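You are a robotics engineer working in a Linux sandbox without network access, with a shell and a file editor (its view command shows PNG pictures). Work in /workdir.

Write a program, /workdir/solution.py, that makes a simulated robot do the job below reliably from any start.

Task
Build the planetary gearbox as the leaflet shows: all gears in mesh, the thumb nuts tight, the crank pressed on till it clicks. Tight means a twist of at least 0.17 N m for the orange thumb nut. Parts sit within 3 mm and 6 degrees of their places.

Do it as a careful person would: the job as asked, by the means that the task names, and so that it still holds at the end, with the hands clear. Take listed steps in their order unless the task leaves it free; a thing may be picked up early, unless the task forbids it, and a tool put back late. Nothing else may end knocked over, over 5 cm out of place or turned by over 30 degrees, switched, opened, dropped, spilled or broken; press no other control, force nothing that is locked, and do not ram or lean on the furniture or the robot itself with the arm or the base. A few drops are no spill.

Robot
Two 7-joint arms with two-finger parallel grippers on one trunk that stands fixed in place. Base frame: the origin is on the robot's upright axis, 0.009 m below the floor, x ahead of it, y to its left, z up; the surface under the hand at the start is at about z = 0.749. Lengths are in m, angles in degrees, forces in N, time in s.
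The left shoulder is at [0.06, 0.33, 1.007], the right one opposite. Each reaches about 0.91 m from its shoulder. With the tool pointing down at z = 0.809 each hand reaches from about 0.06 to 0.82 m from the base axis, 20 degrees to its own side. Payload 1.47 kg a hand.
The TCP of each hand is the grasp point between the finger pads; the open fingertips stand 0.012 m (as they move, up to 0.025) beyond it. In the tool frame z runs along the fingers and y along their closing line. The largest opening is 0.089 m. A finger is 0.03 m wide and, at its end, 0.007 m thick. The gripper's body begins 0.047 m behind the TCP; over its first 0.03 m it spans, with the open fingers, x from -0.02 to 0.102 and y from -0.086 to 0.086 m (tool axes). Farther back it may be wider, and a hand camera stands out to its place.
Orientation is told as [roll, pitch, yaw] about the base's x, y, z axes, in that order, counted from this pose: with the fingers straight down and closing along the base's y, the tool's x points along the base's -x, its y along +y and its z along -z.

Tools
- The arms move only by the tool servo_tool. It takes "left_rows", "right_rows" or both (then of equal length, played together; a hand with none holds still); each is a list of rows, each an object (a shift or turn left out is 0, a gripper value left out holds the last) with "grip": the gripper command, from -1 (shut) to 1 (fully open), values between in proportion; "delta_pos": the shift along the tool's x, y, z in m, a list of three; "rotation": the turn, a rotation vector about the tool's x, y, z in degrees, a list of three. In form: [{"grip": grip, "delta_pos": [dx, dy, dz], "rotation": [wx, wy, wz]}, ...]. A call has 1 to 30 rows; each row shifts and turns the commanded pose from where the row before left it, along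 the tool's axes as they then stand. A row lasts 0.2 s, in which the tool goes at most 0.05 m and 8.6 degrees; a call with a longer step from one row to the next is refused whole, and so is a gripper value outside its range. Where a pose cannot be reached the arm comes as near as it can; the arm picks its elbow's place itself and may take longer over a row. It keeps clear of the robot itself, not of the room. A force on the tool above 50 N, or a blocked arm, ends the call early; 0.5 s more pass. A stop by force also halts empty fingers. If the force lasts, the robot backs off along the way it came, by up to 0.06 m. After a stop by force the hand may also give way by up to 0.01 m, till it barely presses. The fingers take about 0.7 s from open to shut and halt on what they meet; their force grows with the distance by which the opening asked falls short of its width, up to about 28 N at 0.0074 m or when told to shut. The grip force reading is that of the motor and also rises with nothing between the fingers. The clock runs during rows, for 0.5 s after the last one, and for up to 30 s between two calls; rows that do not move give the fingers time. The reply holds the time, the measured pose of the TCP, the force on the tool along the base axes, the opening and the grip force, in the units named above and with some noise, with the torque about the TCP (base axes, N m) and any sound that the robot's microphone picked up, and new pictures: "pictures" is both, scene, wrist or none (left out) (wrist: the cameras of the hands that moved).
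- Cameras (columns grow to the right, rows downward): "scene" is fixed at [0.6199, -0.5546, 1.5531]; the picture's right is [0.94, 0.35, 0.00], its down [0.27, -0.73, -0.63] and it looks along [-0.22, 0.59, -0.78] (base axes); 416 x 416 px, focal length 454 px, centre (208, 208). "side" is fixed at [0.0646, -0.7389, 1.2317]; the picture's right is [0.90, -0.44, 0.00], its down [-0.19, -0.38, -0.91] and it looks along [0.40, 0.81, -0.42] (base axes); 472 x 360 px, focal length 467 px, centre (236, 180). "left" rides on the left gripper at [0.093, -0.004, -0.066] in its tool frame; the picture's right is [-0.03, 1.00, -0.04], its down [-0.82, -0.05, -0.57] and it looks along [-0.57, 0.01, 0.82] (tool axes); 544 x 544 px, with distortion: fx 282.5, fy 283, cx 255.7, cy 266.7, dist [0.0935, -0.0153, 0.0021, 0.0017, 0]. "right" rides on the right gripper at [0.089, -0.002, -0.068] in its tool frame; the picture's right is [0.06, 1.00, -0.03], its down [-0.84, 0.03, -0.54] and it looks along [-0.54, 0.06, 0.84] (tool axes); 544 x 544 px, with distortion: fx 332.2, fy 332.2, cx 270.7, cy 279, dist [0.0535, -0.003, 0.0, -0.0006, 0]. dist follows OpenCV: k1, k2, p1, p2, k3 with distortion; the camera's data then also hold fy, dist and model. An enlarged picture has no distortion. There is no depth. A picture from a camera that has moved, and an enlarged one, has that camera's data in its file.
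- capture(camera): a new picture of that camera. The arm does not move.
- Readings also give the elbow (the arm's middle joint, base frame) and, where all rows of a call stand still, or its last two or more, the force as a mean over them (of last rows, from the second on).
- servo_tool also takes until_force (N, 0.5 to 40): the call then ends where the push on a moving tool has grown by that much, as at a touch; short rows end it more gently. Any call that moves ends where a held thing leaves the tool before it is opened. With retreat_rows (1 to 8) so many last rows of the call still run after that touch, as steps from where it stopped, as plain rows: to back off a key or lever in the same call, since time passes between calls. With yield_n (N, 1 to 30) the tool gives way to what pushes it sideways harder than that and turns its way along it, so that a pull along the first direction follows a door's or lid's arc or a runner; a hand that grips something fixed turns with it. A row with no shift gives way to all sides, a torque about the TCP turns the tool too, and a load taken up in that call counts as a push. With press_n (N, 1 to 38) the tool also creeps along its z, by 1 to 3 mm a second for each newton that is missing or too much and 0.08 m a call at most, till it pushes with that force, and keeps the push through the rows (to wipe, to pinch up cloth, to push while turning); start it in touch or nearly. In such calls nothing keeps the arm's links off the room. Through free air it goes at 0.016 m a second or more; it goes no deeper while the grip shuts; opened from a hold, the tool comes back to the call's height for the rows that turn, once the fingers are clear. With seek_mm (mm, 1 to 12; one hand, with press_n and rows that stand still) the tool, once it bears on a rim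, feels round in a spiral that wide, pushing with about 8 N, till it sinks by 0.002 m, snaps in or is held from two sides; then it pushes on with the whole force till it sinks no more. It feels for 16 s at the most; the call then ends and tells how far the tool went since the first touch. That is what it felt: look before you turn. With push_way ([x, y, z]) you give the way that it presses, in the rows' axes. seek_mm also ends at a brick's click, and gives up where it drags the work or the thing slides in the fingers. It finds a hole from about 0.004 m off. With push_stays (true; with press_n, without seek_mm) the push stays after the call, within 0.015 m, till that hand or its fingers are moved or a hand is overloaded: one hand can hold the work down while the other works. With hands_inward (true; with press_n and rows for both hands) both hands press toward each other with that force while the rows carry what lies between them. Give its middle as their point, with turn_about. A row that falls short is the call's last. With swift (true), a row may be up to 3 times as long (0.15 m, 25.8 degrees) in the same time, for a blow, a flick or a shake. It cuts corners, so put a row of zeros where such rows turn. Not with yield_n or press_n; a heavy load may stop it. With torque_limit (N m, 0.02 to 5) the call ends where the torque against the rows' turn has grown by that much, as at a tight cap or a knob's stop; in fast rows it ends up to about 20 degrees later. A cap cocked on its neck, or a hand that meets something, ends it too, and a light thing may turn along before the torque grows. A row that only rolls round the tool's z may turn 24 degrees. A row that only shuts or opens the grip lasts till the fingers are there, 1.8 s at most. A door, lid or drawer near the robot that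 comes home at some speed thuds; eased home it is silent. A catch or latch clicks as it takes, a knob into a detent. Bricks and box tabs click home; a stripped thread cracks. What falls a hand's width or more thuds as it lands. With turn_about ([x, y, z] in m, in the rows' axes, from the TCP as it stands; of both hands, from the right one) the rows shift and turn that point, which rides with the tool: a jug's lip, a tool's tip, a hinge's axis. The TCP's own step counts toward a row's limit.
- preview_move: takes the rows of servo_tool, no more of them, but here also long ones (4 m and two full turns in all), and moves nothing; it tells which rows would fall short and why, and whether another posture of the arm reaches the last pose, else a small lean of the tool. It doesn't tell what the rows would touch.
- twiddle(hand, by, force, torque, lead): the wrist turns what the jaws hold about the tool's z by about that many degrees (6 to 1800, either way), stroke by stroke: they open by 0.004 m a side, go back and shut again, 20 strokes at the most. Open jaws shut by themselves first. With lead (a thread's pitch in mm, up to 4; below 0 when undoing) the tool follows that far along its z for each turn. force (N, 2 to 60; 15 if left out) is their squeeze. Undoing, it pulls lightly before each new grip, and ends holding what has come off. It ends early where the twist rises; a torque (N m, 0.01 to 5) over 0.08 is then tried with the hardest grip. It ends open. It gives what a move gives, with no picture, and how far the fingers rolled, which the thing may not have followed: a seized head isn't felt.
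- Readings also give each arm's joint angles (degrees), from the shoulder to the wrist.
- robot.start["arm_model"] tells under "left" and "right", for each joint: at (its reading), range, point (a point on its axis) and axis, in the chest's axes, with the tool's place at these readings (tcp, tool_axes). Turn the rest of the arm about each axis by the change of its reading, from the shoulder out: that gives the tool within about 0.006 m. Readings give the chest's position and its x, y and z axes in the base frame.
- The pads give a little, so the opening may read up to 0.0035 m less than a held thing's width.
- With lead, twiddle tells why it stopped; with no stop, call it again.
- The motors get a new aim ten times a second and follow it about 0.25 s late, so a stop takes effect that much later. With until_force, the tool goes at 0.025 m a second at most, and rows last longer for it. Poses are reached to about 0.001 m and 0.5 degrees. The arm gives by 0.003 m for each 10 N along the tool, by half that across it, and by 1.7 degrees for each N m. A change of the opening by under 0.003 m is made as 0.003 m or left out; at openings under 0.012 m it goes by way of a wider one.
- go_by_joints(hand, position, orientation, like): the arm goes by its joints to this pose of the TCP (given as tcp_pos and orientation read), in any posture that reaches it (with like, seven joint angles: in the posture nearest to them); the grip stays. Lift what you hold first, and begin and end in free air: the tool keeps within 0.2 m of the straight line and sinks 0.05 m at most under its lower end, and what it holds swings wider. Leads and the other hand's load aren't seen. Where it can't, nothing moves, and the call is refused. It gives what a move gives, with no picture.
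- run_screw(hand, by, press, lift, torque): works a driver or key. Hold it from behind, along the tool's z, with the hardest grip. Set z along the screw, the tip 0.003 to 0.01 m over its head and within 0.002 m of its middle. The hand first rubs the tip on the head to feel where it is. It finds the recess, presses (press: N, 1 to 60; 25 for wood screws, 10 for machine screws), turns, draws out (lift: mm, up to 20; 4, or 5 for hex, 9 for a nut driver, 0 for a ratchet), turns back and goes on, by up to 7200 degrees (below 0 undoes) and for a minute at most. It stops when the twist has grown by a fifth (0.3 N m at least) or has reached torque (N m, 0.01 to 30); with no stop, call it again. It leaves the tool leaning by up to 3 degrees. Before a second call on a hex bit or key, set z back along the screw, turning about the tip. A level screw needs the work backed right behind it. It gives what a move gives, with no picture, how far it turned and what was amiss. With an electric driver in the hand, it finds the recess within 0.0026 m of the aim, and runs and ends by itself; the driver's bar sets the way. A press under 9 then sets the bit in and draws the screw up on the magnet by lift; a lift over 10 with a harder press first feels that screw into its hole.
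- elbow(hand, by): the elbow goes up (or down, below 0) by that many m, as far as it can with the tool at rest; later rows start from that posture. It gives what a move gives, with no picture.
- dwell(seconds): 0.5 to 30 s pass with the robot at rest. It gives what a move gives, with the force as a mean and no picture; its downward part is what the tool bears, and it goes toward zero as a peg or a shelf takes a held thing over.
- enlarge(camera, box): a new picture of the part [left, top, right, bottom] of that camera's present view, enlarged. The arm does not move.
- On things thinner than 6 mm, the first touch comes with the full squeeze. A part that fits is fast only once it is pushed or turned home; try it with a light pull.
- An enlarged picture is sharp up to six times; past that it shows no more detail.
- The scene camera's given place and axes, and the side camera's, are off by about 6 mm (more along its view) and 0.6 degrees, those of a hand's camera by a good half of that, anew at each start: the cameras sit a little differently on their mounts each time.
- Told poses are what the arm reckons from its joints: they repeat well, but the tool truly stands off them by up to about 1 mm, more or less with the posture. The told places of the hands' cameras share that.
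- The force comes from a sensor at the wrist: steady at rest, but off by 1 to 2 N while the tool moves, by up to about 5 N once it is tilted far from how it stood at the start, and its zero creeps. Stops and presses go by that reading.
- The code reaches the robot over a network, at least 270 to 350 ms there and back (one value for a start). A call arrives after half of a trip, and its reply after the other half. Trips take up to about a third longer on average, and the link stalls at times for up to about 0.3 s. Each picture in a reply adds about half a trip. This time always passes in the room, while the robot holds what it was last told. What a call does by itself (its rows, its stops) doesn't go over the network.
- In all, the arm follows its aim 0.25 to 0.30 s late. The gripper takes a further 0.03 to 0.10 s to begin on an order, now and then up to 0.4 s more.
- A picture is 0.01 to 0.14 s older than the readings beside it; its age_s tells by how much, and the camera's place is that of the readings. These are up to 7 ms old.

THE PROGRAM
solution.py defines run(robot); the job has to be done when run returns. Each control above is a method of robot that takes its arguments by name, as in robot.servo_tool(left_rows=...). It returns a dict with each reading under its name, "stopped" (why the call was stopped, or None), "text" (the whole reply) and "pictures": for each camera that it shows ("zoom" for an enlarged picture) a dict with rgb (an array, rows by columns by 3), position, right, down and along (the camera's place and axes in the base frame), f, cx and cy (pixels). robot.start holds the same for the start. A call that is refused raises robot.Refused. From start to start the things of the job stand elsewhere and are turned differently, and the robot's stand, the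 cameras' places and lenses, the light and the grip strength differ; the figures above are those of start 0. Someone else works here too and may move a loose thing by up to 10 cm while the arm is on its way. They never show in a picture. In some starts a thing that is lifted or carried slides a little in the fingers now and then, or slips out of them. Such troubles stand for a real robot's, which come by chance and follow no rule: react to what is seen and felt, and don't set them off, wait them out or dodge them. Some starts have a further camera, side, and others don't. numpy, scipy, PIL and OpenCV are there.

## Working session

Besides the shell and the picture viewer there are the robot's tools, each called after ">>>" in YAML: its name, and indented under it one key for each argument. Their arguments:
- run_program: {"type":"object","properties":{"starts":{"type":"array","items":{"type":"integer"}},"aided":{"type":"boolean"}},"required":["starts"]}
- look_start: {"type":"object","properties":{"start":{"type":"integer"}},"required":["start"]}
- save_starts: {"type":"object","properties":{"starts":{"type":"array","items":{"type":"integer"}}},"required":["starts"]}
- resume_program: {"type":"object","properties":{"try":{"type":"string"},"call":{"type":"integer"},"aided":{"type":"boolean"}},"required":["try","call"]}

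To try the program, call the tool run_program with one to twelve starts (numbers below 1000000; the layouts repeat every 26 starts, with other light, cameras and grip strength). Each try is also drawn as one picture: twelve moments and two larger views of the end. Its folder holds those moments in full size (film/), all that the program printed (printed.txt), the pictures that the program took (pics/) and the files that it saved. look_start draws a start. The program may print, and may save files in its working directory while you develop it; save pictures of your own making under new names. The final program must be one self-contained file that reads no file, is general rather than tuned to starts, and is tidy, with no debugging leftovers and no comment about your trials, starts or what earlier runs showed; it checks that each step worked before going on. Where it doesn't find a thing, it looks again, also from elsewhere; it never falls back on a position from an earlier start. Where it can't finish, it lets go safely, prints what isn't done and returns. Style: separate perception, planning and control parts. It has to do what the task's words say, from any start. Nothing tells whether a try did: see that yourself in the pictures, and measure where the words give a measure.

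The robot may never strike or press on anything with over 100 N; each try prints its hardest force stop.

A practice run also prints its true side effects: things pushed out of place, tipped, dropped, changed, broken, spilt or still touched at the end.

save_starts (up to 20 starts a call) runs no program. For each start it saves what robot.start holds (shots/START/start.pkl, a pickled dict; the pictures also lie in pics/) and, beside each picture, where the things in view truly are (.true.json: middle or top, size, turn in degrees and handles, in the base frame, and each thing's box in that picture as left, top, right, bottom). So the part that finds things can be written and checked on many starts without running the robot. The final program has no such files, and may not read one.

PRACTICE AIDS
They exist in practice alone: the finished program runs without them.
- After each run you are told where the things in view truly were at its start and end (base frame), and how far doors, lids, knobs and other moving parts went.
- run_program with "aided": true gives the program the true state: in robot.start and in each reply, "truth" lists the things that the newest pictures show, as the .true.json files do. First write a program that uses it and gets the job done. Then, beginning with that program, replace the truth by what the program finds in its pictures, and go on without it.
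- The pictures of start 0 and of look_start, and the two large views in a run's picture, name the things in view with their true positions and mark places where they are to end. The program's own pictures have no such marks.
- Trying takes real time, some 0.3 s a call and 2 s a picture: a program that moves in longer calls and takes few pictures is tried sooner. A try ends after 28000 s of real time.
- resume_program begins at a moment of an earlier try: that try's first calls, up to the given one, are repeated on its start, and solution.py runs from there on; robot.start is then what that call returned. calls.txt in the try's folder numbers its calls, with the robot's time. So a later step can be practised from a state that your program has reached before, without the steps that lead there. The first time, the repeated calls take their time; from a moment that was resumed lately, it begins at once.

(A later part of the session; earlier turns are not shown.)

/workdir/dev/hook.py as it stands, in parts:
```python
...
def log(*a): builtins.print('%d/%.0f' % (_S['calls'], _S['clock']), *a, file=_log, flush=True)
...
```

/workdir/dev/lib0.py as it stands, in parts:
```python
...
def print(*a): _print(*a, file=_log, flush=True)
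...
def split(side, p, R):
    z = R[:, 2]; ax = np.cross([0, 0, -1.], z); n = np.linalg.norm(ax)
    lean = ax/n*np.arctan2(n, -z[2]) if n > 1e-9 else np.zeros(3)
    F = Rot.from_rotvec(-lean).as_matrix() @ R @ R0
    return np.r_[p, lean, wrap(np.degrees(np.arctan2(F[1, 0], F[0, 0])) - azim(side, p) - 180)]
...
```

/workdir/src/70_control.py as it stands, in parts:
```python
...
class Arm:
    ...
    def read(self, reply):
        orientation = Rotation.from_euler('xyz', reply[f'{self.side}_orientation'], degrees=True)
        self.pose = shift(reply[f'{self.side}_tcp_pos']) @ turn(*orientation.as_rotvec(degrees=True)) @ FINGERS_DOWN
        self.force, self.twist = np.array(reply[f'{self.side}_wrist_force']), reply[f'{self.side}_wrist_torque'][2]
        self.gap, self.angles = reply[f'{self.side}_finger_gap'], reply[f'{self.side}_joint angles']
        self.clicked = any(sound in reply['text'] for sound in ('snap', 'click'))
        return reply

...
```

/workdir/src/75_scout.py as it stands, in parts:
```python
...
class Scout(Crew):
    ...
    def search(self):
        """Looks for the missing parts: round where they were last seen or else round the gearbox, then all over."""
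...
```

```bash
cd /workdir && W=150 dev/L 045_34 202 205 "." ; python3 dev/show.py 045_start34 210-211; cp v/a.png v/b.png; W=140 dev/L 045_40 0 835 "crank|SEARCH|LOOK_R" | awk '!s[$0]++' | head -70
```

```text
202 r 1 [608.5 -44.9 44.2] [-0.8 15.6 -125.1] F [-0.2 -0.2 0.6] g22.0
202 LIFT_OUT bearing(606.3 -47.5 13.9 y-5.0 t0.9)
203 r 21 uf3 [608.3 -45.5 125.6] [-0.8 15.6 -125.1] F [-0.4 0. 0.1] g22.0
203 SET_DOWN
204 r 6 [583.8 52.5 89.] [-0.3 15.1 -124.6] F [-0.6 0.3 0.8] g0.0 @4: the held thing left the tool
204 SETBACK the bearing has left the fingers
204 SEARCH
204 LOOK_ROUND [0.6 0. 0.7] 0.1500 ((110, 0), (0, 0), (0, 20), (-110, 0))
205 r 13 [513.3 100.5 246.] [0.2 0. -33.9] F [-0.3 0.1 0.4] g0.0
42 fit crank (252.6 511.1 -1.5 y149.1 t0.0) d [40.8 -11.9 -1.5] dy149.1 s0.22
42 fit crank (237.3 512.6 9.5 y149.1 t89.5) d [25.5 -25.4 -0.5] dy149.1 s0.48
42 fit crank (206.2 530.9 -0.4 y-30.5 t89.8) d [-5.6 22.9 -10.4] dy-30.5 s0.59
137 fit crank (220.8 523.4 8.8 y-30.6 t89.8) d [14.6 -7.5 -1.3] dy-0.1 s0.44
137 SEARCH_ALL_OVER
715 PLACE seat:crank[541.7 -32.6 70.1] None
715 FETCH seat:crank[541.7 -32.6 70.1]
715 SHIFT_PART crank(206.2 530.9 10.1 y-30.5 t89.8) T(L c2.7 open70 goal(598.7 268.0 3.8 y-104.8 t23.2))
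715 PICK crank(206.2 530.9 10.1 y-30.5 t89.8) T(L c2.7 open70 goal(598.7 268.0 3.8 y-104.8 t23.2)) (598.7 268.0 3.8 y-104.8 t23.2)
716 FIND_PART crank(206.2 530.9 10.1 y-30.5 t89.8) (230.3 537.2 25.8 y59.5 t10.0)
718 fit crank (208.5 522.5 10.0 y-35.9 t89.8) d [2.3 -8.4 -0.] dy-5.4 s0.06
718 fit crank (257.5 507.7 10.6 y91.1 t87.2) d [51.3 -23.3 0.6] dy121.6 s0.15
718 SETBACK the crank is not where it was
718 SEARCH
718 LOOK_ROUND [0.2 0.5 0.7] 0.1500 ((110, 0), (0, 0), (0, 20), (-110, 0))
722 fit crank (286.5 499.8 0.7 y158.8 t0.0) d [44.7 -9.7 0.7] dy158.8 s0.34
722 fit crank (255.2 518.9 5.3 y-22.0 t89.8) d [13.4 -5.6 -4.7] dy-22.0 s0.37
722 fit crank (282.3 507.8 13.0 y158.0 t89.2) d [40.5 13.3 2.9] dy158.0 s0.37
726 fit crank (229.5 482.8 -0.8 y54.6 t0.0) d [7.3 -14.7 -0.8] dy54.6 s0.38
726 fit crank (255.1 509.7 9.9 y-118.7 t89.8) d [32.8 -2.8 -0.1] dy-118.7 s0.33
726 fit crank (238.5 479.5 11.1 y61.2 t89.8) d [16.2 -3. 1.] dy61.2 s0.32
730 fit crank (229.4 482.7 -1.1 y54.6 t0.0) d [7.2 -14.8 -1.1] dy54.6 s0.37
730 fit crank (255.1 509.7 9.9 y-118.7 t89.9) d [32.8 -2.8 -0.1] dy-118.7 s0.33
730 fit crank (237.9 479.6 10.9 y60.3 t90.0) d [15.6 -2.9 0.9] dy60.3 s0.32
734 fit crank (220.6 542.7 -3.9 y-45.3 t0.0) d [-0.2 19.7 -3.9] dy-45.3 s0.20
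734 fit crank (244.7 508.9 8.8 y143.6 t89.6) d [24. -29.1 -1.2] dy143.6 s0.39
734 fit crank (227.1 521.8 18.2 y-36.1 t89.0) d [6.3 13.8 8.2] dy-36.1 s0.38
734 SEARCH_ALL_OVER
743 fit crank (263.7 505.2 0.8 y151.3 t0.0) d [44.4 -14.8 0.8] dy151.3 s0.25
743 fit crank (224.9 534.1 3.3 y-29.5 t88.2) d [5.6 -0.9 -6.8] dy-29.5 s0.51
743 fit crank (251.5 519.3 8.6 y150.4 t89.6) d [32.2 14.3 -1.4] dy150.4 s0.41
752 SEARCH
752 SEARCH_GEARBOX
752 LOOK_ROUND [0.5 -0. 0.8] 0.1150 ((-120, 0), (0, 0), (120, 0))
762 fit [754, 759, 761] crank (446.0 14.9 37.1 y-17.3 t88.9) d [8.3 7.4 -0.6] dy-10.9 s0.04
762 fit [754, 759, 761] crank (437.6 -27.9 15.1 y10.3 t39.3) d [6. -16.3 -18.3] dy15.8 s0.03
762 fit [754, 759, 761] crank (443.4 8.5 42.8 y-10.1 t85.4) d [2.7 -1.8 0.1] dy4.4 s0.03
762 fit [754, 759, 761] crank (432.6 -14.2 33.7 y-16.2 t83.7) d [-2.4 4.8 -10.2] dy-3.8 s0.03
762 fit [754, 759, 761] crank (438.7 -1.3 13.2 y-37.3 t58.3) d [2.2 -6.1 -15.7] dy4.8 s0.01
762 fit [754, 759, 761] crank (436.4 19.9 31.9 y-33.5 t34.5) d [-3.9 -1.2 -2.3] dy2.3 s0.01
762 fit [754, 759, 761] crank (430.5 -13.4 23.5 y-16.1 t57.6) d [0. -12.5 -10.3] dy13.6 s0.01
762 fit [754, 759, 761] crank (429.7 8.5 25.3 y-12.4 t25.7) d [-4.6 -2.6 -7.] dy1.5 s0.01
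762 fit [754, 759, 761] crank (439.7 11.7 17.5 y-29.6 t54.9) d [4.6 5.3 -10.8] dy-8.6 s0.01
762 fit [754, 759, 761] crank (441.6 20.2 47.9 y-47.3 t33.9) d [3. -0.5 -1.] dy-6.4 s0.04
762 fit [754, 759, 761] crank (433.1 6.9 44.2 y-29.5 t36.6) d [2. -0.4 -3.] dy-8.1 s0.04
762 fit [754, 759, 761] crank (446.2 18.5 14.7 y-17.5 t24.6) d [3.4 -1.1 -4.] dy3.9 s0.05
762 fit [754, 759, 761] crank (449.5 12.6 7.7 y-3.4 t34.7) d [3.3 -5.9 -7.] dy14.2 s0.05
762 fit [754, 759, 761] crank (433.4 5.9 45.1 y-31.4 t46.0) d [0.4 -1. 0.8] dy-1.9 s0.04
762 fit [754, 759, 761] crank (442.2 18.2 47.7 y-48.1 t40.2) d [0.6 -2. -0.2] dy-0.8 s0.03
762 fit [754, 759, 761] crank (623.9 39.9 31.4 y-114.6 t25.7) d [-4.8 2.8 -2.2] dy0.4 s0.04
762 fit [754, 759, 761] crank (615.3 35.9 60.6 y-154.5 t79.8) d [-8.3 -7.2 13.7] dy-8.5 s0.04
762 fit [754, 759, 761] crank (610.8 43.3 51.5 y-126.8 t70.5) d [-4.2 -1.1 0.9] dy5.0 s0.01
762 fit [754, 759, 761] crank (616.4 32.8 60.6 y-163.2 t71.2) d [-11. -8.5 18.7] dy-8.9 s0.06
762 fit [754, 759, 761] crank (640.0 24.5 29.2 y-154.5 t39.0) d [3.3 -8.7 2.7] dy-12.6 s0.03
762 fit [754, 759, 761] crank (632.9 31.1 16.9 y-133.1 t42.7) d [1.9 -6.1 -6.2] dy-8.1 s0.04
762 fit [754, 759, 761] crank (638.5 25.7 28.9 y-151.2 t48.9) d [-2.6 1.7 -1.2] dy7.0 s0.04
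762 fit [754, 759, 761] crank (633.5 36.5 49.1 y-125.5 t55.5) d [-6.1 -0.2 0.] dy10.9 s0.04
762 fit [754, 759, 761] crank (613.5 51.9 40.1 y-136.1 t87.1) d [6.7 1.2 -11.6] dy-5.4 s0.04
762 fit [754, 759, 761] crank (609.7 44.4 55.6 y-136.6 t72.1) d [0.4 -1.6 -1.4] dy-3.6 s0.01
762 fit [754, 759, 761] crank (610.9 54.2 30.5 y-118.4 t33.3) d [-5.4 2.2 -6.9] dy7.1 s0.02
762 fit [754, 759, 761] crank (604.9 53.0 48.5 y-122.1 t60.8) d [1. 2. -3.9] dy-2.2 s0.04
762 fit [754, 759, 761] crank (616.0 32.6 57.3 y-163.0 t71.5) d [-0.4 -0.1 -3.3] dy0.2 s0.04
762 fit [754, 759, 761] crank (633.9 34.9 49.0 y-126.9 t61.6) d [0.4 -1.6 -0.1] dy-1.4 s0.04
762 fit [754, 759, 761] crank (612.5 36.3 60.8 y-149.1 t84.4) d [-2.8 0.3 0.2] dy5.4 s0.03
762 fit [754, 759, 761] crank (451.0 -20.3 90.0 y145.4 t71.6) d [0.9 0.2 7.7] dy20.4 s0.02
762 fit [754, 759, 761] crank (420.6 17.5 47.3 y-74.1 t75.7) d [-6. -0.4 -3.4] dy-3.8 s0.00
762 fit [754, 759, 761] crank (426.5 4.7 85.0 y150.8 t52.7) d [0.8 1.2 0.2] dy2.6 s0.00
762 fit [754, 759, 761] crank (420.5 18.7 52.8 y-87.6 t82.1) d [-0.1 -1.8 -0.4] dy-7.9 s0.00
762 fit [754, 759, 761] crank (440.6 14.5 85.9 y-173.7 t46.4) d [1.4 -4. 0.9] dy0.6 s0.00
762 fit [754, 759, 761] crank (426.0 6.4 52.1 y4.7 t69.5) d [2.6 2.1 -5.5] dy-1.0 s0.01
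```

View /workdir/v/b.png

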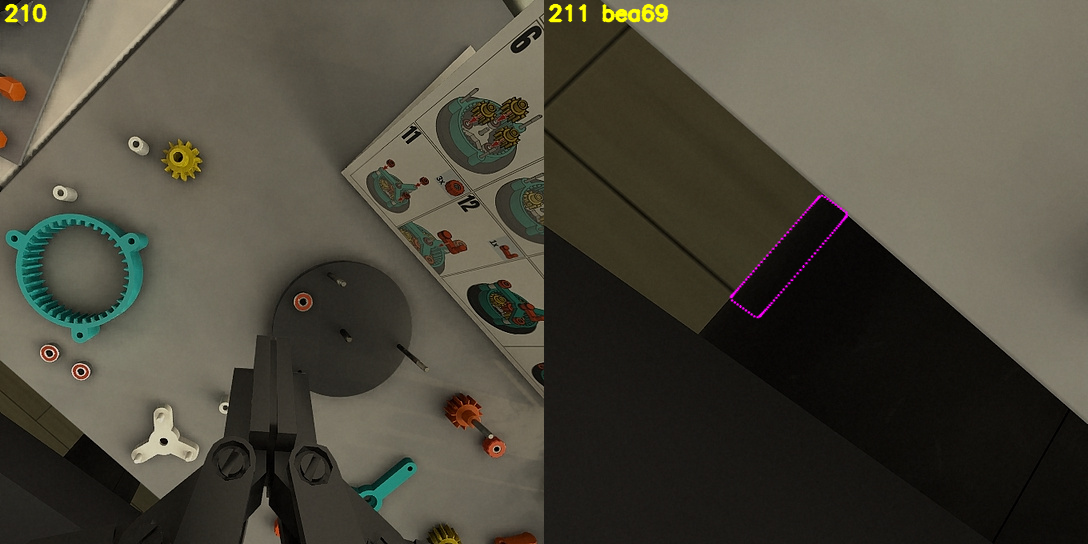

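```bash
cd /workdir && sed -n 1,120p src/40_survey.py; python3 - <<'E'
import cv2,numpy as np,glob
fs=sorted(glob.glob('runs/045_start40/film/*')); 
ims=[cv2.resize(cv2.imread('shots/40/pics/000_scene.png'),(620,620),interpolation=cv2.INTER_CUBIC)]
cv2.imwrite('v/a.png',np.hstack(ims))
E
W=120 dev/L 045_40 0 95 "SURVEY_FROM|s0\.[6-9]|s1\.0|crank"
```

```text
# ----------------------------------------------------------------------------------------------------------------
# Perception: the bench as a whole
# ----------------------------------------------------------------------------------------------------------------

BENCH_LOW, BENCH_HIGH = np.array([0.12, -0.86, 0.70]), np.array([1.14, 0.86, 1.08])
CELL = 1.5 * MM
CONTRAST = {RED: 0.08, TEAL: 0.12, YELLOW: 0.15, WHITE: 0.2}

Patch = namedtuple('Patch', 'tint middle radius')


def cover(view, things):
    """The pixels that the things cover."""
    mask = np.zeros(view.rgb.shape[:2], np.uint8)
    for thing in things:
        for solid in thing.shape.solids:
            pixels = np.clip(view.project(apply(thing.pose, solid.corners)), -5000, 5000)
            cv2.fillConvexPoly(mask, cv2.convexHull(pixels.astype(np.int32)), 1)
    return mask


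def hand_mask(view):
    return cv2.dilate(cover(view, [view.hand]), np.ones((25, 25))) > 0


def stereo_points(first, second):
    """Points on whatever has a pattern, from two views that were taken side by side."""
    left, right = (first, second) if first.local(second.eye)[0] > 0 else (second, first)
    baseline = right.eye - left.eye
    down = unit(np.cross(left.camera[:3, 2], baseline))
    axes = np.c_[unit(baseline), down, np.cross(unit(baseline), down)]
    lens = np.array([[left.focal, 0, left.centre[0]], [0, left.focal, left.centre[1]], [0, 0, 1]])
    greys, masks, margin = [], [], 128
    for view in (left, right):
        warp = lens @ axes.T @ view.camera[:3, :3] @ inverse(lens)
        grey = cv2.warpPerspective(np.sqrt(255 * view.rgb.mean(axis=2)), warp, tuple(view.size),
                                   borderMode=cv2.BORDER_REPLICATE)
        greys.append(np.pad(grey.round().astype(np.uint8), ((0, 0), (margin, 0))))
        masks.append(hand_mask(view))
    matcher = cv2.StereoSGBM_create(0, margin, 7, P1=300, P2=1500, disp12MaxDiff=1, preFilterCap=31,
                                    uniquenessRatio=20, speckleWindowSize=300, speckleRange=1)
    disparity = matcher.compute(*greys)[:, margin:] / 16
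    rows, columns = np.indices(disparity.shape, dtype=np.float32)
    sources = (columns - disparity).astype(np.float32)
    slopes = [cv2.Sobel(grey[:, margin:], cv2.CV_32F, 1, 0) for grey in greys]
    mine, other = slopes[0], cv2.remap(slopes[1] * ~masks[1], sources, rows, cv2.INTER_LINEAR)
    likeness = 2 * cv2.blur(mine * other, (11, 11)) / (cv2.blur(mine ** 2 + other ** 2, (11, 11)) + 20)
    good = (disparity > 8) & (sources > 3) & (likeness > 0.85) & (np.abs(mine) > 16) & ~masks[0]
    local = np.c_[columns[good], rows[good], np.ones(good.sum())] @ inverse(lens).T
    points = left.eye + local * (left.focal * length(baseline) / disparity[good, None]) @ axes.T
    return points[np.all((points > BENCH_LOW) & (points < BENCH_HIGH), axis=1)]


def commonest_height(points):
    counts, edges = np.histogram(points[:, 2], np.arange(BENCH_LOW[2], BENCH_LOW[2] + 0.1, 2 * MM))
    return edges[np.convolve(counts, np.hanning(9), 'same').argmax()]


class PlanView:
    """A view redrawn as seen from straight above the bench."""

    def __init__(self, view, table):
        xs, ys = (np.arange(BENCH_LOW[axis], BENCH_HIGH[axis], CELL) for axis in (0, 1))
        self.view = view
        self.points = np.stack(np.broadcast_arrays(xs[:, None], ys[None], table + 10 * MM), axis=-1)
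        self.pixels = view.project(self.points).astype(np.float32)
        self.rgb = cv2.remap(view.rgb, self.pixels, None, cv2.INTER_LINEAR, borderMode=cv2.BORDER_REFLECT)

    def open_cells(self, known):
        """The cells that are in view and covered neither by the hand nor by one of the known things."""
        covered = cv2.dilate(cover(self.view, known), np.ones((9, 9))) | hand_mask(self.view)
        return cv2.remap(1 - covered, self.pixels, None, cv2.INTER_NEAREST)

    def dark_disc(self, radius, seen):
        """Where a disc of this radius is most evenly darker than what lies round it, if anywhere."""
        light = cv2.GaussianBlur(tint_strength(self.rgb, PLAIN), (0, 0), 1)
        light[seen == 0], votes = np.nan, 0.0
        for angle in range(0, 360, 10):
            inner, outer = (np.roll(light, -np.round(polar(radius + step, angle) / CELL).astype(int), (0, 1))
                            for step in (-8 * MM, 14 * MM))
            votes = votes + np.nan_to_num(np.clip((outer - inner) / 0.3, -1, 1)) / 36
        votes = cv2.GaussianBlur(votes, (0, 0), 2)
        best = np.unravel_index(votes.argmax(), votes.shape)
        return [Patch(PLAIN, self.points[best], radius)] if votes[best] > 0.35 else []

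    def tinted(self, tint, seen):
        """The patches that have clearly more of a tint than what lies round them."""
        strength = tint_strength(self.rgb, tint)
        offset = 3 if tint == WHITE else -1
        background = cv2.medianBlur(np.uint8(np.clip((strength - offset) * 90, 0, 255)), 71) / 90 + offset
        mask = seen & (strength - background > CONTRAST[tint])
        if tint == WHITE:
            mask &= tint_strength(self.rgb, PLAIN) - strength < 0.2
        mask = cv2.morphologyEx(mask, cv2.MORPH_CLOSE, np.ones((3, 3)))
        contours = cv2.findContours(mask, cv2.RETR_EXTERNAL, cv2.CHAIN_APPROX_SIMPLE)[0]
        circles = [cv2.minEnclosingCircle(contour) for contour in contours
                   if cv2.contourArea(cv2.convexHull(contour)) * CELL ** 2 > 40 * MM ** 2]
        return [Patch(tint, self.points[round(row), round(column)], radius * CELL)
                for (column, row), radius in circles]

    def patches(self, tint, known):
        seen = self.open_cells(known)
        return self.dark_disc(BASE.footprint, seen) if tint == PLAIN else self.tinted(tint, seen)


def could_be(patch, shape):
    return patch.tint == shape.tint and 0.55 * shape.footprint < patch.radius < 2.2 * shape.radius


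def identify(view, patch, shapes, floor, tumbled, others=()):
    """Which of the shapes suits a patch best, and its fit. A tumbled part may lie any way up; which way is told by
    its outline and by its having to rest on the floor."""
    options = []
    for shape in shapes:
        for tilt in (0, *(RESTS.get(shape, ()) if tumbled or shape is CRANK else ())):
            guesses = all_turns(shape, shift([*patch.middle[:2], floor]) @ lying(shape, tilt))
            radius = abs(patch.radius - shape.footprint) + 0.2 * shape.radius + 8 * MM
            fit = locate(view, shape, guesses, radius, resting(4 * MM, 5 if tilt else 0), others)
            afloat = max(abs(Part(shape, fit.pose).bottom - floor) - 2 * MM, 0) * tumbled
            options.append((fit.score - tilt_of(fit.pose) / 2000 - afloat / (25 * MM), shape, fit))
4 SURVEY_FROM (400.0 130.0 1120.0 y-0.0 t20.0) [[0.5 0.1 1.2]
11 fit gearbox base (538.9 -29.6 1.2 y107.6 t0.0) d [1.9 -5.1 1.2] dy-12.4 s0.84
12 fit ring gear (402.6 240.1 4.4 y26.3 t0.0) d [3.6 -3.9 4.4] dy26.3 s0.94
13 fit planet gear (290.5 153.4 3.0 y11.4 t0.0) d [1. 0.9 3.] dy11.4 s0.85
14 fit bearing (424.3 89.7 0.4 y1.0 t0.0) d [-0.2 0.2 0.4] dy0.0 s0.91
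15 fit bearing (476.3 139.1 0.5 y-0.6 t0.0) d [0.8 0.1 0.5] dy-0.0 s0.92
16 fit bearing (335.4 73.0 0.3 y-1.5 t0.0) d [-0.6 0. 0.3] dy-0.0 s0.91
18 fit planet carrier (604.6 187.2 1.7 y71.2 t0.0) d [0.1 0.2 1.7] dy-48.8 s0.97
20 fit spacer (523.6 292.2 3.2 y1.4 t0.0) d [-1.4 -1.3 3.2] dy-0.0 s0.91
21 fit spacer (369.2 -29.2 3.1 y2.5 t0.0) d [0.2 2.8 3.1] dy0.0 s0.88
21 SURVEY_FROM (620.0 130.0 387.0 y-0.0 t35.0) [[0.5 0.1 1.2]
27 SURVEY_FROM (620.0 400.0 387.0 y-0.0 t35.0) [[0.5 0.1 1.2]
34 fit planet gear (589.5 335.9 2.6 y-1.3 t0.0) d [0. 0.4 2.6] dy-1.3 s0.89
34 SURVEY_FROM (400.0 400.0 387.0 y-0.0 t20.0) [[0.5 0.1 1.2]
42 fit crank (252.6 511.1 -1.5 y149.1 t0.0) d [40.8 -11.9 -1.5] dy149.1 s0.22
42 fit crank (237.3 512.6 9.5 y149.1 t89.5) d [25.5 -25.4 -0.5] dy149.1 s0.48
42 fit crank (206.2 530.9 -0.4 y-30.5 t89.8) d [-5.6 22.9 -10.4] dy-30.5 s0.59
49 SURVEY_FROM (400.0 -130.0 387.0 y-0.0 t20.0) [[0.5 0.1 1.2]
56 fit bridge (533.3 -230.8 -5.2 y-1.6 t0.0) d [0.8 -0.8 -5.2] dy-1.6 s0.78
57 fit thumb nut (646.7 -222.0 -6.0 y15.5 t0.0) d [3.2 -1. -6.] dy-14.5 s0.93
58 fit thumb nut (399.0 -245.6 -6.0 y12.3 t0.0) d [-0. -0.6 -6.] dy12.3 s0.97
59 fit thumb nut (635.4 -160.1 -6.0 y23.1 t0.0) d [2.4 -0.6 -6.] dy-6.9 s0.96
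60 fit bearing (439.5 -190.9 -6.5 y-1.3 t0.0) d [-0. -1.4 -6.5] dy-0.0 s0.95
61 fit bearing (353.7 -189.8 -8.2 y4.7 t0.0) d [-1.8 -0.3 -8.2] dy-0.0 s0.86
62 fit spacer (392.8 -122.5 -3.9 y-1.3 t0.0) d [-0.2 1. -3.9] dy0.0 s0.92
62 SURVEY_FROM (620.0 -130.0 387.0 y-0.0 t35.0) [[0.5 0.1 1.2]
69 fit planet gear (711.1 -202.6 -4.7 y18.9 t0.0) d [0.1 0.4 -4.7] dy-11.1 s0.92
69 SURVEY_FROM (620.0 -400.0 387.0 y-0.0 t35.0) [[0.5 0.1 1.2]
78 fit sun gear (579.9 -398.7 -4.9 y-2.5 t0.0) d [-0.6 0.8 -4.9] dy-2.5 s0.95
78 SURVEY_FROM (400.0 -400.0 387.0 y-0.0 t20.0) [[0.5 0.1 1.2]
87 fit bearing (431.8 89.1 -5.1 y1.5 t0.0) d [7.5 -0.5 -5.5] dy0.0 s1.00
90 fit bearing (429.8 88.8 -5.4 y2.3 t0.0) d [5.5 -0.9 -5.7] dy0.0 s1.00
93 fit bearing (430.9 89.1 -5.0 y2.1 t0.0) d [6.6 -0.6 -5.4] dy0.0 s0.99
```

View /workdir/v/a.png

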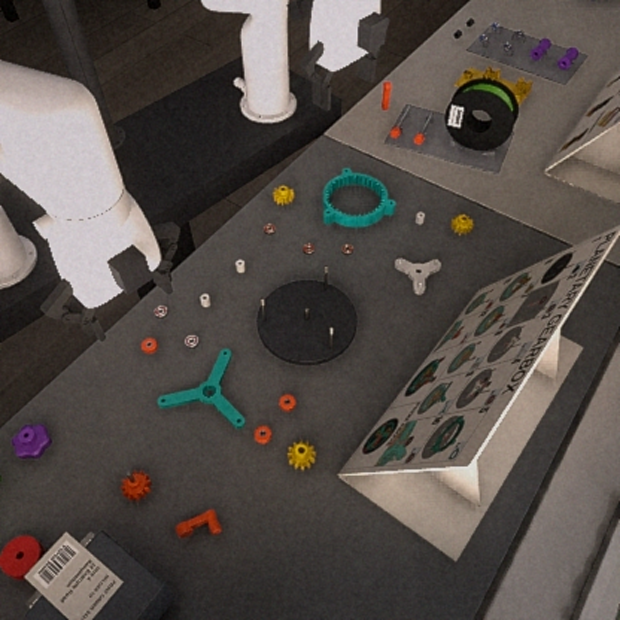

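```bash
cd /workdir && cat > dev/S <<'E'
#!/usr/bin/env python3
import sys,glob,re,numpy as np,collections
H=collections.Counter()
for d in sorted(d for a in sys.argv[1:] for d in glob.glob('/workdir/runs/%s*'%a)):
    mode=None; best={}
    for l in open(d+'/log.txt'):
        m=re.match(r'\d+/\d+ ([A-Z_]{3,})',l)
        if m and m[1] not in('PARK','UNWIND'): mode=m[1] if m[1]!='CAL' else 'REFIT'
        m=re.search(r'fit \[([\d, ]+)\] (.*?) \((.*?)\).* s(-?[\d.]+)',l)
        if m and (mode in('SURVEY_FROM','LOOK_ROUND','SEARCH_ALL_OVER','REFIT') or (mode=='FIND_GEARBOX' and ',' in m[1])):
            k=(mode,m[1])
            if float(m[4])>best.get(k,(0,))[0]: best[k]=(float(m[4]),m[2],m[3])
    for k,(s,n,p) in best.items():
        H[k[0],min(int(s*20),19)]+=1
        if .52<s<.76 or (k[0]=='REFIT' and s<.76): print(d.split('/')[-1][:3],d.split('start')[-1],k[0][:8],k[1],n,re.sub(r'\.\d','',p),s)
for m in sorted({k[0] for k in H}): print(m,[H[m,i] for i in range(8,20)])
E
chmod +x dev/S; dev/S 042 043 045
```

```text
042 18 SURVEY_F 9 bearing 302 13 0 y-20 t0 0.72
042 18 REFIT 9 bearing 300 13 0 y-34 t0 0.72
042 19 SURVEY_F 52 bearing 383 -139 1 y-1 t0 0.74
042 19 SURVEY_F 53 bearing 339 -113 3 y-7 t0 0.75
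042 19 REFIT 52 bearing 384 -140 -0 y13 t0 0.73
042 19 REFIT 53 bearing 339 -113 -0 y-13 t0 0.75
042 21 LOOK_ROU 755 crank 625 -137 0 y120 t0 0.7
042 22 SURVEY_F 14 spacer 334 173 3 y-0 t0 0.74
042 22 REFIT 14 spacer 333 173 0 y0 t0 0.74
042 23 SURVEY_F 7 gearbox base 549 144 0 y103 t0 0.68
042 23 REFIT 7 gearbox base 553 143 0 y104 t0 0.7
042 23 REFIT 9 thumb nut 429 88 -0 y6 t0 0.35
042 23 REFIT 20 crank 649 40 10 y26 t87 0.69
042 23 REFIT 34 ring gear 497 379 0 y22 t0 0.65
042 24 SURVEY_F 45 bearing 271 -305 -0 y7 t0 0.7
042 24 REFIT 12 bearing 334 110 -0 y17 t0 0.72
042 24 REFIT 45 bearing 268 -301 -0 y-2 t0 0.73
042 24 REFIT 64 bearing 320 -324 -0 y5 t0 0.74
042 25 SURVEY_F 25 bearing 725 -55 -5 y6 t0 0.75
042 25 REFIT 25 bearing 722 -57 -0 y3 t0 0.73
042 37 REFIT 54 bearing 335 -88 -0 y14 t0 0.73
042 41 SURVEY_F 7 gearbox base 491 -18 -1 y100 t0 0.62
042 41 SURVEY_F 47 bearing 325 -252 -0 y-13 t0 0.73
042 41 SURVEY_F 50 spacer 325 -178 -2 y1 t0 0.75
042 41 REFIT 7 gearbox base 495 -21 -0 y100 t0 0.75
042 41 REFIT 47 bearing 323 -248 -0 y-18 t0 0.7
042 41 REFIT 50 spacer 323 -173 0 y-2 t0 0.74
043 19 REFIT 58 bearing 386 -138 -0 y6 t0 0.75
043 19 REFIT 59 bearing 342 -111 -0 y-24 t0 0.75
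043 23 SURVEY_F 15 gearbox base 549 144 -0 y103 t0 0.65
043 23 REFIT 15 gearbox base 548 148 -0 y103 t0 0.69
043 23 REFIT 28 crank 646 46 14 y26 t87 0.7
043 26 SURVEY_F 15 gearbox base 432 43 -5 y13 t0 0.75
043 27 SURVEY_F 54 gearbox base 598 -121 -1 y113 t0 0.62
043 27 REFIT 54 gearbox base 602 -124 0 y114 t0 0.48
043 28 REFIT 112 bearing 421 -107 -3 y11 t0 0.73
043 28 LOOK_ROU 237 bearing 389 -116 -2 y-3 t0 0.63
043 29 SURVEY_F 18 bearing 293 23 -3 y-5 t0 0.72
043 29 SURVEY_F 56 bearing 332 -239 0 y10 t0 0.62
043 29 REFIT 18 bearing 291 22 -0 y8 t0 0.73
043 31 SURVEY_F 15 gearbox base 565 200 0 y13 t0 0.62
043 31 SURVEY_F 21 bearing 376 89 -1 y23 t0 0.74
043 31 REFIT 15 gearbox base 569 203 -0 y13 t0 0.62
043 32 REFIT 118 bearing 482 248 -20 y11 t0 0.53
043 59 SURVEY_F 19 bearing 412 299 -2 y-17 t0 0.73
043 59 REFIT 19 bearing 414 301 -0 y-1 t0 0.72
045 30 SURVEY_F 23 spacer 352 261 -9 y4 t0 0.74
045 30 SURVEY_F 75 gearbox base 424 -63 -3 y109 t0 0.65
045 30 REFIT 23 spacer 348 261 0 y7 t0 0.73
045 30 REFIT 75 gearbox base 424 -66 -0 y109 t0 0.74
045 34 REFIT 13 bearing 353 136 -0 y-25 t0 0.75
045 34 REFIT 15 bearing 347 177 -0 y-14 t0 0.74
045 34 LOOK_ROU 211 bearing 274 85 6 y0 t89 0.69
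045 35 SURVEY_F 77 gearbox base 520 -80 -0 y16 t0 0.59
045 39 SURVEY_F 11 gearbox base 569 29 -3 y-0 t0 0.72
045 40 SURVEY_F 42 crank 206 530 -0 y-30 t89 0.59
045 40 REFIT 42 crank 220 523 8 y-30 t89 0.44
045 42 SURVEY_F 25 bearing 923 30 -6 y-0 t0 0.74
045 42 REFIT 25 bearing 926 30 -0 y-10 t0 0.75
045 42 REFIT 26 bearing 942 117 -0 y14 t0 0.73
045 47 SURVEY_F 37 bearing 560 399 -4 y-2 t0 0.7
045 47 REFIT 37 bearing 557 397 -0 y-13 t0 0.72
045 50 SURVEY_F 20 spacer 338 74 4 y1 t0 0.75
045 50 REFIT 20 spacer 343 69 0 y1 t0 0.74
FIND_GEARBOX [0, 0, 0, 0, 0, 0, 0, 0, 1, 1, 0, 0]
LOOK_ROUND [1, 1, 1, 0, 1, 1, 1, 2, 3, 10, 4, 9]
REFIT [1, 1, 1, 0, 1, 3, 21, 48, 81, 164, 234, 186]
SEARCH_ALL_OVER [0, 0, 10, 0, 0, 0, 0, 0, 0, 0, 0, 0]
SURVEY_FROM [14, 13, 0, 2, 4, 3, 12, 55, 69, 153, 216, 168]
```

```bash
cd /workdir && python3 - <<'E'
import glob,re,collections
H=collections.Counter()
for d in sorted(d for a in ('042','043','045') for d in glob.glob('/workdir/runs/%s*'%a)):
    t=open(d+'/log.txt').read()
    for seg in t.split('FIND_PART')[1:]:
        m=re.search(r'fit \[([\d, ]+)\] (.*?) \((.*?)\).* s(-?[\d.]+)',seg)
        s=float(m[4]); H[min(int(s*20),19)]+=1
        if .4<s<.72: print(d.split('/')[-1],m[1],m[2],re.sub(r'\.\d','',m[3]),s)
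print([H[i] for i in range(0,20)])
E
W=150 dev/L 045_39 535 562 "[A-Z]{4}|fit|g[0-9]" | head -44;  W=150 dev/L 045_39 852 962 "SHIFT_P|SETBACK|SUNK|PICK|reach|SEATED|fit crank"
```

```text
042_start19 355 sun gear 588 -158 0 y7 t0 0.64
042_start19 485 sun gear 593 -162 0 y7 t0 0.7
042_start19 545 sun gear 589 -162 0 y6 t0 0.67
042_start19 621 sun gear 592 -159 0 y7 t0 0.7
042_start19 757 sun gear 590 -160 0 y7 t0 0.69
042_start19 823 sun gear 592 -165 0 y7 t0 0.68
042_start20 322 bearing 644 -142 -0 y-2 t0 0.6
042_start20 332 bearing 644 -141 -0 y-22 t0 0.6
042_start20 349 bearing 633 -134 -0 y-11 t0 0.52
042_start20 359 bearing 637 -139 0 y-5 t0 0.62
042_start20 369 bearing 638 -138 -0 y-5 t0 0.57
042_start20 379 bearing 639 -139 0 y-7 t0 0.64
042_start20 389 bearing 639 -139 -0 y-8 t0 0.65
042_start20 399 bearing 639 -139 0 y-6 t0 0.67
042_start20 409 bearing 639 -138 0 y-5 t0 0.66
535 FIND_PART bearing(464.7 236.4 -0.0 y19.5 t0.0) (464.7 236.4 26.8 y-130.5 t0.0)
536 UNWIND
540 fit bearing (465.0 237.0 0.0 y22.1 t0.0) d [0.3 0.6 0.] dy-0.0 s0.97
546 SETBACK the bearing is not between the fingers as planned
546 SEARCH
546 LOOK_ROUND [0.5 0.2 0.7] 0.1500 ((110, 0), (0, 0), (0, 20), (-110, 0))
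551 fit bearing (317.8 216.5 -0.2 y-9.9 t0.0) d [-9.2 22. -0.2] dy-0.0 s0.06
551 fit bearing (324.4 203.4 9.6 y75.4 t88.4) d [-2.6 5.4 -1.4] dy-0.0 s0.15
552 fit bearing (455.2 459.6 -0.3 y-6.3 t0.0) d [-5.3 8.6 -0.3] dy-0.0 s0.27
552 fit bearing (448.9 457.1 11.3 y13.9 t82.4) d [-11.6 2.6 0.2] dy0.0 s0.95
552 SEARCH_ALL_OVER
552 SEARCH
552 LOOK_ROUND [0.6 0. 0.7] 0.1500 ((120, 0), (0, 0), (-120, 0))
552 SEARCH_ALL_OVER
552 PLACE seat:bearing[565. 31.8 60.1] None
552 FETCH seat:bearing[565. 31.8 60.1]
552 SHIFT_ANY 
552 SHIFT_PART bearing(448.9 457.1 11.3 y13.9 t82.4) T(L c2.7 open36 goal(588.2 419.7 5.4 y99.4 t30.6))
552 PICK bearing(448.9 457.1 11.3 y13.9 t82.4) T(L c2.7 open36 goal(588.2 419.7 5.4 y99.4 t30.6)) (588.2 419.7 5.4 y99.4 t30.6)
552 FIND_PART bearing(448.9 457.1 11.3 y13.9 t82.4) (452.9 440.9 28.4 y-76.1 t10.0)
554 fit bearing (457.1 455.0 11.4 y11.4 t79.2) d [8.2 -2. 0.2] dy-0.0 s0.55
559 SETBACK the bearing is not between the fingers as planned
559 SEARCH
559 LOOK_ROUND [0.5 0.5 0.7] 0.1500 ((140, 20), (50, 0), (-50, 0), (-140, 0)
852 SHIFT_PART crank(816.3 -146.5 10.1 y37.7 t89.9) T(R c3.3 open28 goal(697.5 -199.6 10.0 y97.7 t89.9))
852 PICK crank(816.3 -146.5 10.1 y37.7 t89.9) T(R c3.3 open28 goal(697.5 -199.6 10.0 y97.7 t89.9)) (697.5 -199.6 10.0 y97.7 t89.9)
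863 SHIFT_PART crank(697.6 -199.4 13.3 y97.6 t90.0) T(R c4.3 open70 goal(707.3 -198.8 6.8 y99.8 t23.0))
863 PICK crank(697.6 -199.4 13.3 y97.6 t90.0) T(R c4.3 open70 goal(707.3 -198.8 6.8 y99.8 t23.0)) (707.3 -198.8 6.8 y99.8 t23.0)
867 r 3 [708.5 -179.5 72.8] [4.6 -11.8 -172.3] F [-0.5 -0.1 0.4] g68.8 right hand out of reach, approached as far as the arm can: row 2 (row 2: the ar
867 SETBACK the arm stopped on its way
867 SHIFT_PART crank(699.5 -199.9 15.5 y98.9 t87.2) T(R c1.5 open28 goal(697.9 -199.6 14.2 y98.9 t87.2))
867 PICK crank(699.5 -199.9 15.5 y98.9 t87.2) T(R c1.5 open28 goal(697.9 -199.6 14.2 y98.9 t87.2)) (697.9 -199.6 14.2 y98.9 t87.2)
877 SHIFT_PART crank(697.7 -198.8 14.2 y98.7 t87.2) T(R c1.5 open28 goal(697.8 -199.5 14.1 y98.7 t87.2))
877 PICK crank(697.7 -198.8 14.2 y98.7 t87.2) T(R c1.5 open28 goal(697.8 -199.5 14.1 y98.7 t87.2)) (697.8 -199.5 14.1 y98.7 t87.2)
883 SETBACK the crank is not between the fingers as planned
887 SHIFT_PART crank(696.4 -200.5 11.3 y98.1 t89.7) T(R c4.7 open70 goal(707.3 -198.8 5.0 y100.1 t23.3))
887 PICK crank(696.4 -200.5 11.3 y98.1 t89.7) T(R c4.7 open70 goal(707.3 -198.8 5.0 y100.1 t23.3)) (707.3 -198.8 5.0 y100.1 t23.3)
898 PICK crank(707.0 -198.9 0.0 y100.3 t0.0) T(R c0.6 open34 goal(563.5 35.8 70.1 y101.6 t0.0)) (707.0 -198.9 0.0 y100.3 t0.0)
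913 SUNK 9.4
917 SUNK 12.0
923 SUNK 2.8
928 SUNK 3.1
933 SUNK 2.6
938 SUNK 3.9
943 SUNK 4.4
948 SUNK 2.4
961 SEATED crank [0.7 -0. 0.1] t1.2Traceback (most recent call last):
  File "<stdin>", line 7, in <module>
TypeError: 'NoneType' object is not subscriptable
```

```bash
cd /workdir && grep -E "^(53[5-9]|54[0-6])/" runs/045_start39/log.txt | cut -c1-260 | sed 's/  */ /g'; W=150 dev/L 045_39 559 600 "SHIFT_P|SETBACK|SUNK|PICK|reach|SEATED|fit bearing.*s0.[5-9]" | head; W=170 dev/L 045_39 853 867 "."; python3 dev/show.py 045_start39 540 550 552 554
```

```text
535/895 servo r 21 [ 299.7 -499.3 384. ] [ -0.2 0.1 -150.1] F [-0.2 -0.6 0.3] T0.01 gap24.8 J 4 -40 -25 122 -15 95 -46
535/895 FIND_PART bearing(464.7 236.4 -0.0 y19.5 t0.0) (464.7 236.4 26.8 y-130.5 t0.0)
536/899 servo l 16 [500.5 273.9 102.5] [ 0.4 0. 49.2] F [ 0.1 -0.6 -0.1] T-0.01 gap21.6 J 70 15 -63 132 19 44 -137
536/899 UNWIND
537/905 servo l 26 [659.8 330.7 383.7] [ 0.2 40. -180. ] F [ 0.2 -1.1 0.1] T0.10 gap21.6 J 39 -4 -38 113 -5 30 3
538/907 go_by l 0 {'position': [0.75, 0.3301, 1.1500000000000001], 'orientation': [0.0, 40.00000000000001, 180.0], 'like': [0, 20, 0, 85, 0, 35, 0]} [750.6 329.5 414.6] [ -0.2 39.9 -179.9] F [ 0.6 -1.2 0.4] T0.10 gap21.6 J -4 14 5 86 -3 39 2
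539/912 servo l 19 [501.2 275.3 103. ] [-0.2 0.1 49.2] F [ 0.4 -0.5 0.2] T0.00 gap21.6 J -8 6 15 133 -2 41 -122
540/912 fit [540] bearing (465.0 237.0 0.0 y22.1 t0.0) d [0.3 0.6 0. ] dy-0.0 s0.97
541/914 servo l 1 [501.6 275.5 103.2] [-0.2 0.1 49.4] F [ 0.6 -0.5 0. ] T-0.01 gap35.5 J -8 6 15 132 -2 41 -122
542/916 servo l 3 [464.6 237. 46.8] [-0.1 0.1 49.4] F [ 0.7 -0.4 -0.1] T0.00 gap35.5 J -4 10 16 140 -5 30 -114
543/918 servo l 5 {'until_force': 4} [464.8 237.7 26.6] [-0.2 0.1 49.4] F [ 0.6 -0.4 0.2] T-0.01 gap35.5 J -4 13 15 140 -8 27 -112
544/919 servo l 1 [464.7 237.8 26.7] [-0.2 0.1 49.4] F [ 0.3 -0.5 0.2] T-0.01 gap0.0 J -4 13 15 140 -8 27 -112
545/920 servo l 1 [464.7 237.7 26.7] [-0.2 0.1 49.4] F [ 0.4 -0.2 0.4] T-0.01 gap36.0 J -4 13 15 140 -8 27 -112
546/922 servo l 2 [464.3 237.6 41.3] [-0.2 0.1 49.4] F [ 0.5 -0.5 -0.2] T-0.01 gap36.0 J -4 11 16 141 -6 29 -114
546/922 SETBACK the bearing is not between the fingers as planned
546/922 SEARCH
546/922 LOOK_ROUND [0.5 0.2 0.7] 0.1500 ((110, 0), (0, 0), (0, 20), (-110, 0))
559 SETBACK the bearing is not between the fingers as planned
571 SHIFT_PART bearing(535.6 225.9 -4.0 y-0.7 t0.0) T(L c2.5 open36 goal(540.0 230.0 0.0 y-0.7 t0.0))
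571 PICK bearing(535.6 225.9 -4.0 y-0.7 t0.0) T(L c2.5 open36 goal(540.0 230.0 0.0 y-0.7 t0.0)) (540.0 230.0 0.0 y-0.7 t0.0)
580 PICK bearing(539.9 230.1 0.0 y-0.7 t0.0) T(L c4.6 open36 goal(565.0 31.8 65.0 y0.6 t0.0)) (539.9 230.1 0.0 y-0.7 t0.0)
593 SUNK -1.1
853 l 19 [299.1 499.9 384.1] [-0.1 0.1 149.9] F [0. -0.4 0.3] g33.3
853 FIND_PART crank(816.3 -146.5 10.1 y37.7 t89.9) (820.1 -152.5 30.8 y37.7 t25.0)
854 r 17 [785.2 -185.3 88.7] [0.1 20.3 -142.3] F [-0.5 0.1 0.2] g33.3
855 fit crank (815.0 -148.1 10.4 y37.8 t89.6) d [-1.4 -1.6 0.3] dy0.1 s0.97
856 r 1 [785.3 -185.3 88.8] [0.1 20.3 -142.3] F [-0.4 0. 0.3] g28.5
857 r 3 [819.2 -154. 60.1] [-0.4 24.1 -142.3] F [-0.6 0.3 0.5] g28.5
858 r 6 uf4 [818.8 -153.9 30.8] [-0.4 24.1 -142.4] F [-0.3 0.1 0.5] g28.5
859 r 1 [818.8 -153.9 30.8] [-0.4 24.1 -142.3] F [-0.3 0.1 0.6] g14.1
859 FIND_LOAD [0. 0. 0. 0.3 0.3 4.]
860 fit crank (815.5 -148.5 10.2 y38.1 t89.5) d [0.7 -0.5 -0.2] dy0.2 s0.96
860 SET_DOWN
861 r 11 [703.9 -199. 60.] [0.2 24.7 -82.5] F [-0.5 0.2 -0.1] g14.1
862 r 13 uf3 [703.9 -199.2 33.9] [0.2 24.7 -82.6] F [-0.5 -0.2 0.4] g14.1 @13: TOUCH
862 LET_GO 0.0070
863 r 1 [703.9 -199.2 33.9] [0.2 24.7 -82.6] F [-0.5 -0.2 0.2] g21.1
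863 SHIFT_ANY 
863 SHIFT_PART crank(697.6 -199.4 13.3 y97.6 t90.0) T(R c4.3 open70 goal(707.3 -198.8 6.8 y99.8 t23.0))
863 PICK crank(697.6 -199.4 13.3 y97.6 t90.0) T(R c4.3 open70 goal(707.3 -198.8 6.8 y99.8 t23.0)) (707.3 -198.8 6.8 y99.8 t23.0)
863 FIND_PART crank(697.6 -199.4 13.3 y97.6 t90.0) (708.7 -180.0 29.1 y7.6 t10.0)
864 r 14 [675.5 -181.4 109.9] [-0.1 0.2 -172.4] F [-0.3 -0.4 0.] g21.1
865 fit crank (699.5 -199.9 15.5 y98.9 t87.2) d [1.9 -0.5 2.2] dy1.3 s0.76
866 r 1 [675.5 -181.2 109.8] [-0.1 0.1 -172.2] F [-0.4 -0.4 0.3] g68.8
867 r 3 [708.5 -179.5 72.8] [4.6 -11.8 -172.3] F [-0.5 -0.1 0.4] g68.8 right hand out of reach, approached as far as the arm can: row 2 (row 2: the arm is stretched; shor
867 SETBACK the arm stopped on its way
867 PLACE seat:crank[563.5 35.8 70.1] None
867 FETCH seat:crank[563.5 35.8 70.1]
867 SHIFT_ANY 
867 SHIFT_PART crank(699.5 -199.9 15.5 y98.9 t87.2) T(R c1.5 open28 goal(697.9 -199.6 14.2 y98.9 t87.2))
867 PICK crank(699.5 -199.9 15.5 y98.9 t87.2) T(R c1.5 open28 goal(697.9 -199.6 14.2 y98.9 t87.2)) (697.9 -199.6 14.2 y98.9 t87.2)
867 FIND_PART crank(699.5 -199.9 15.5 y98.9 t87.2) (706.1 -196.9 28.1 y98.5 t0.0)
```

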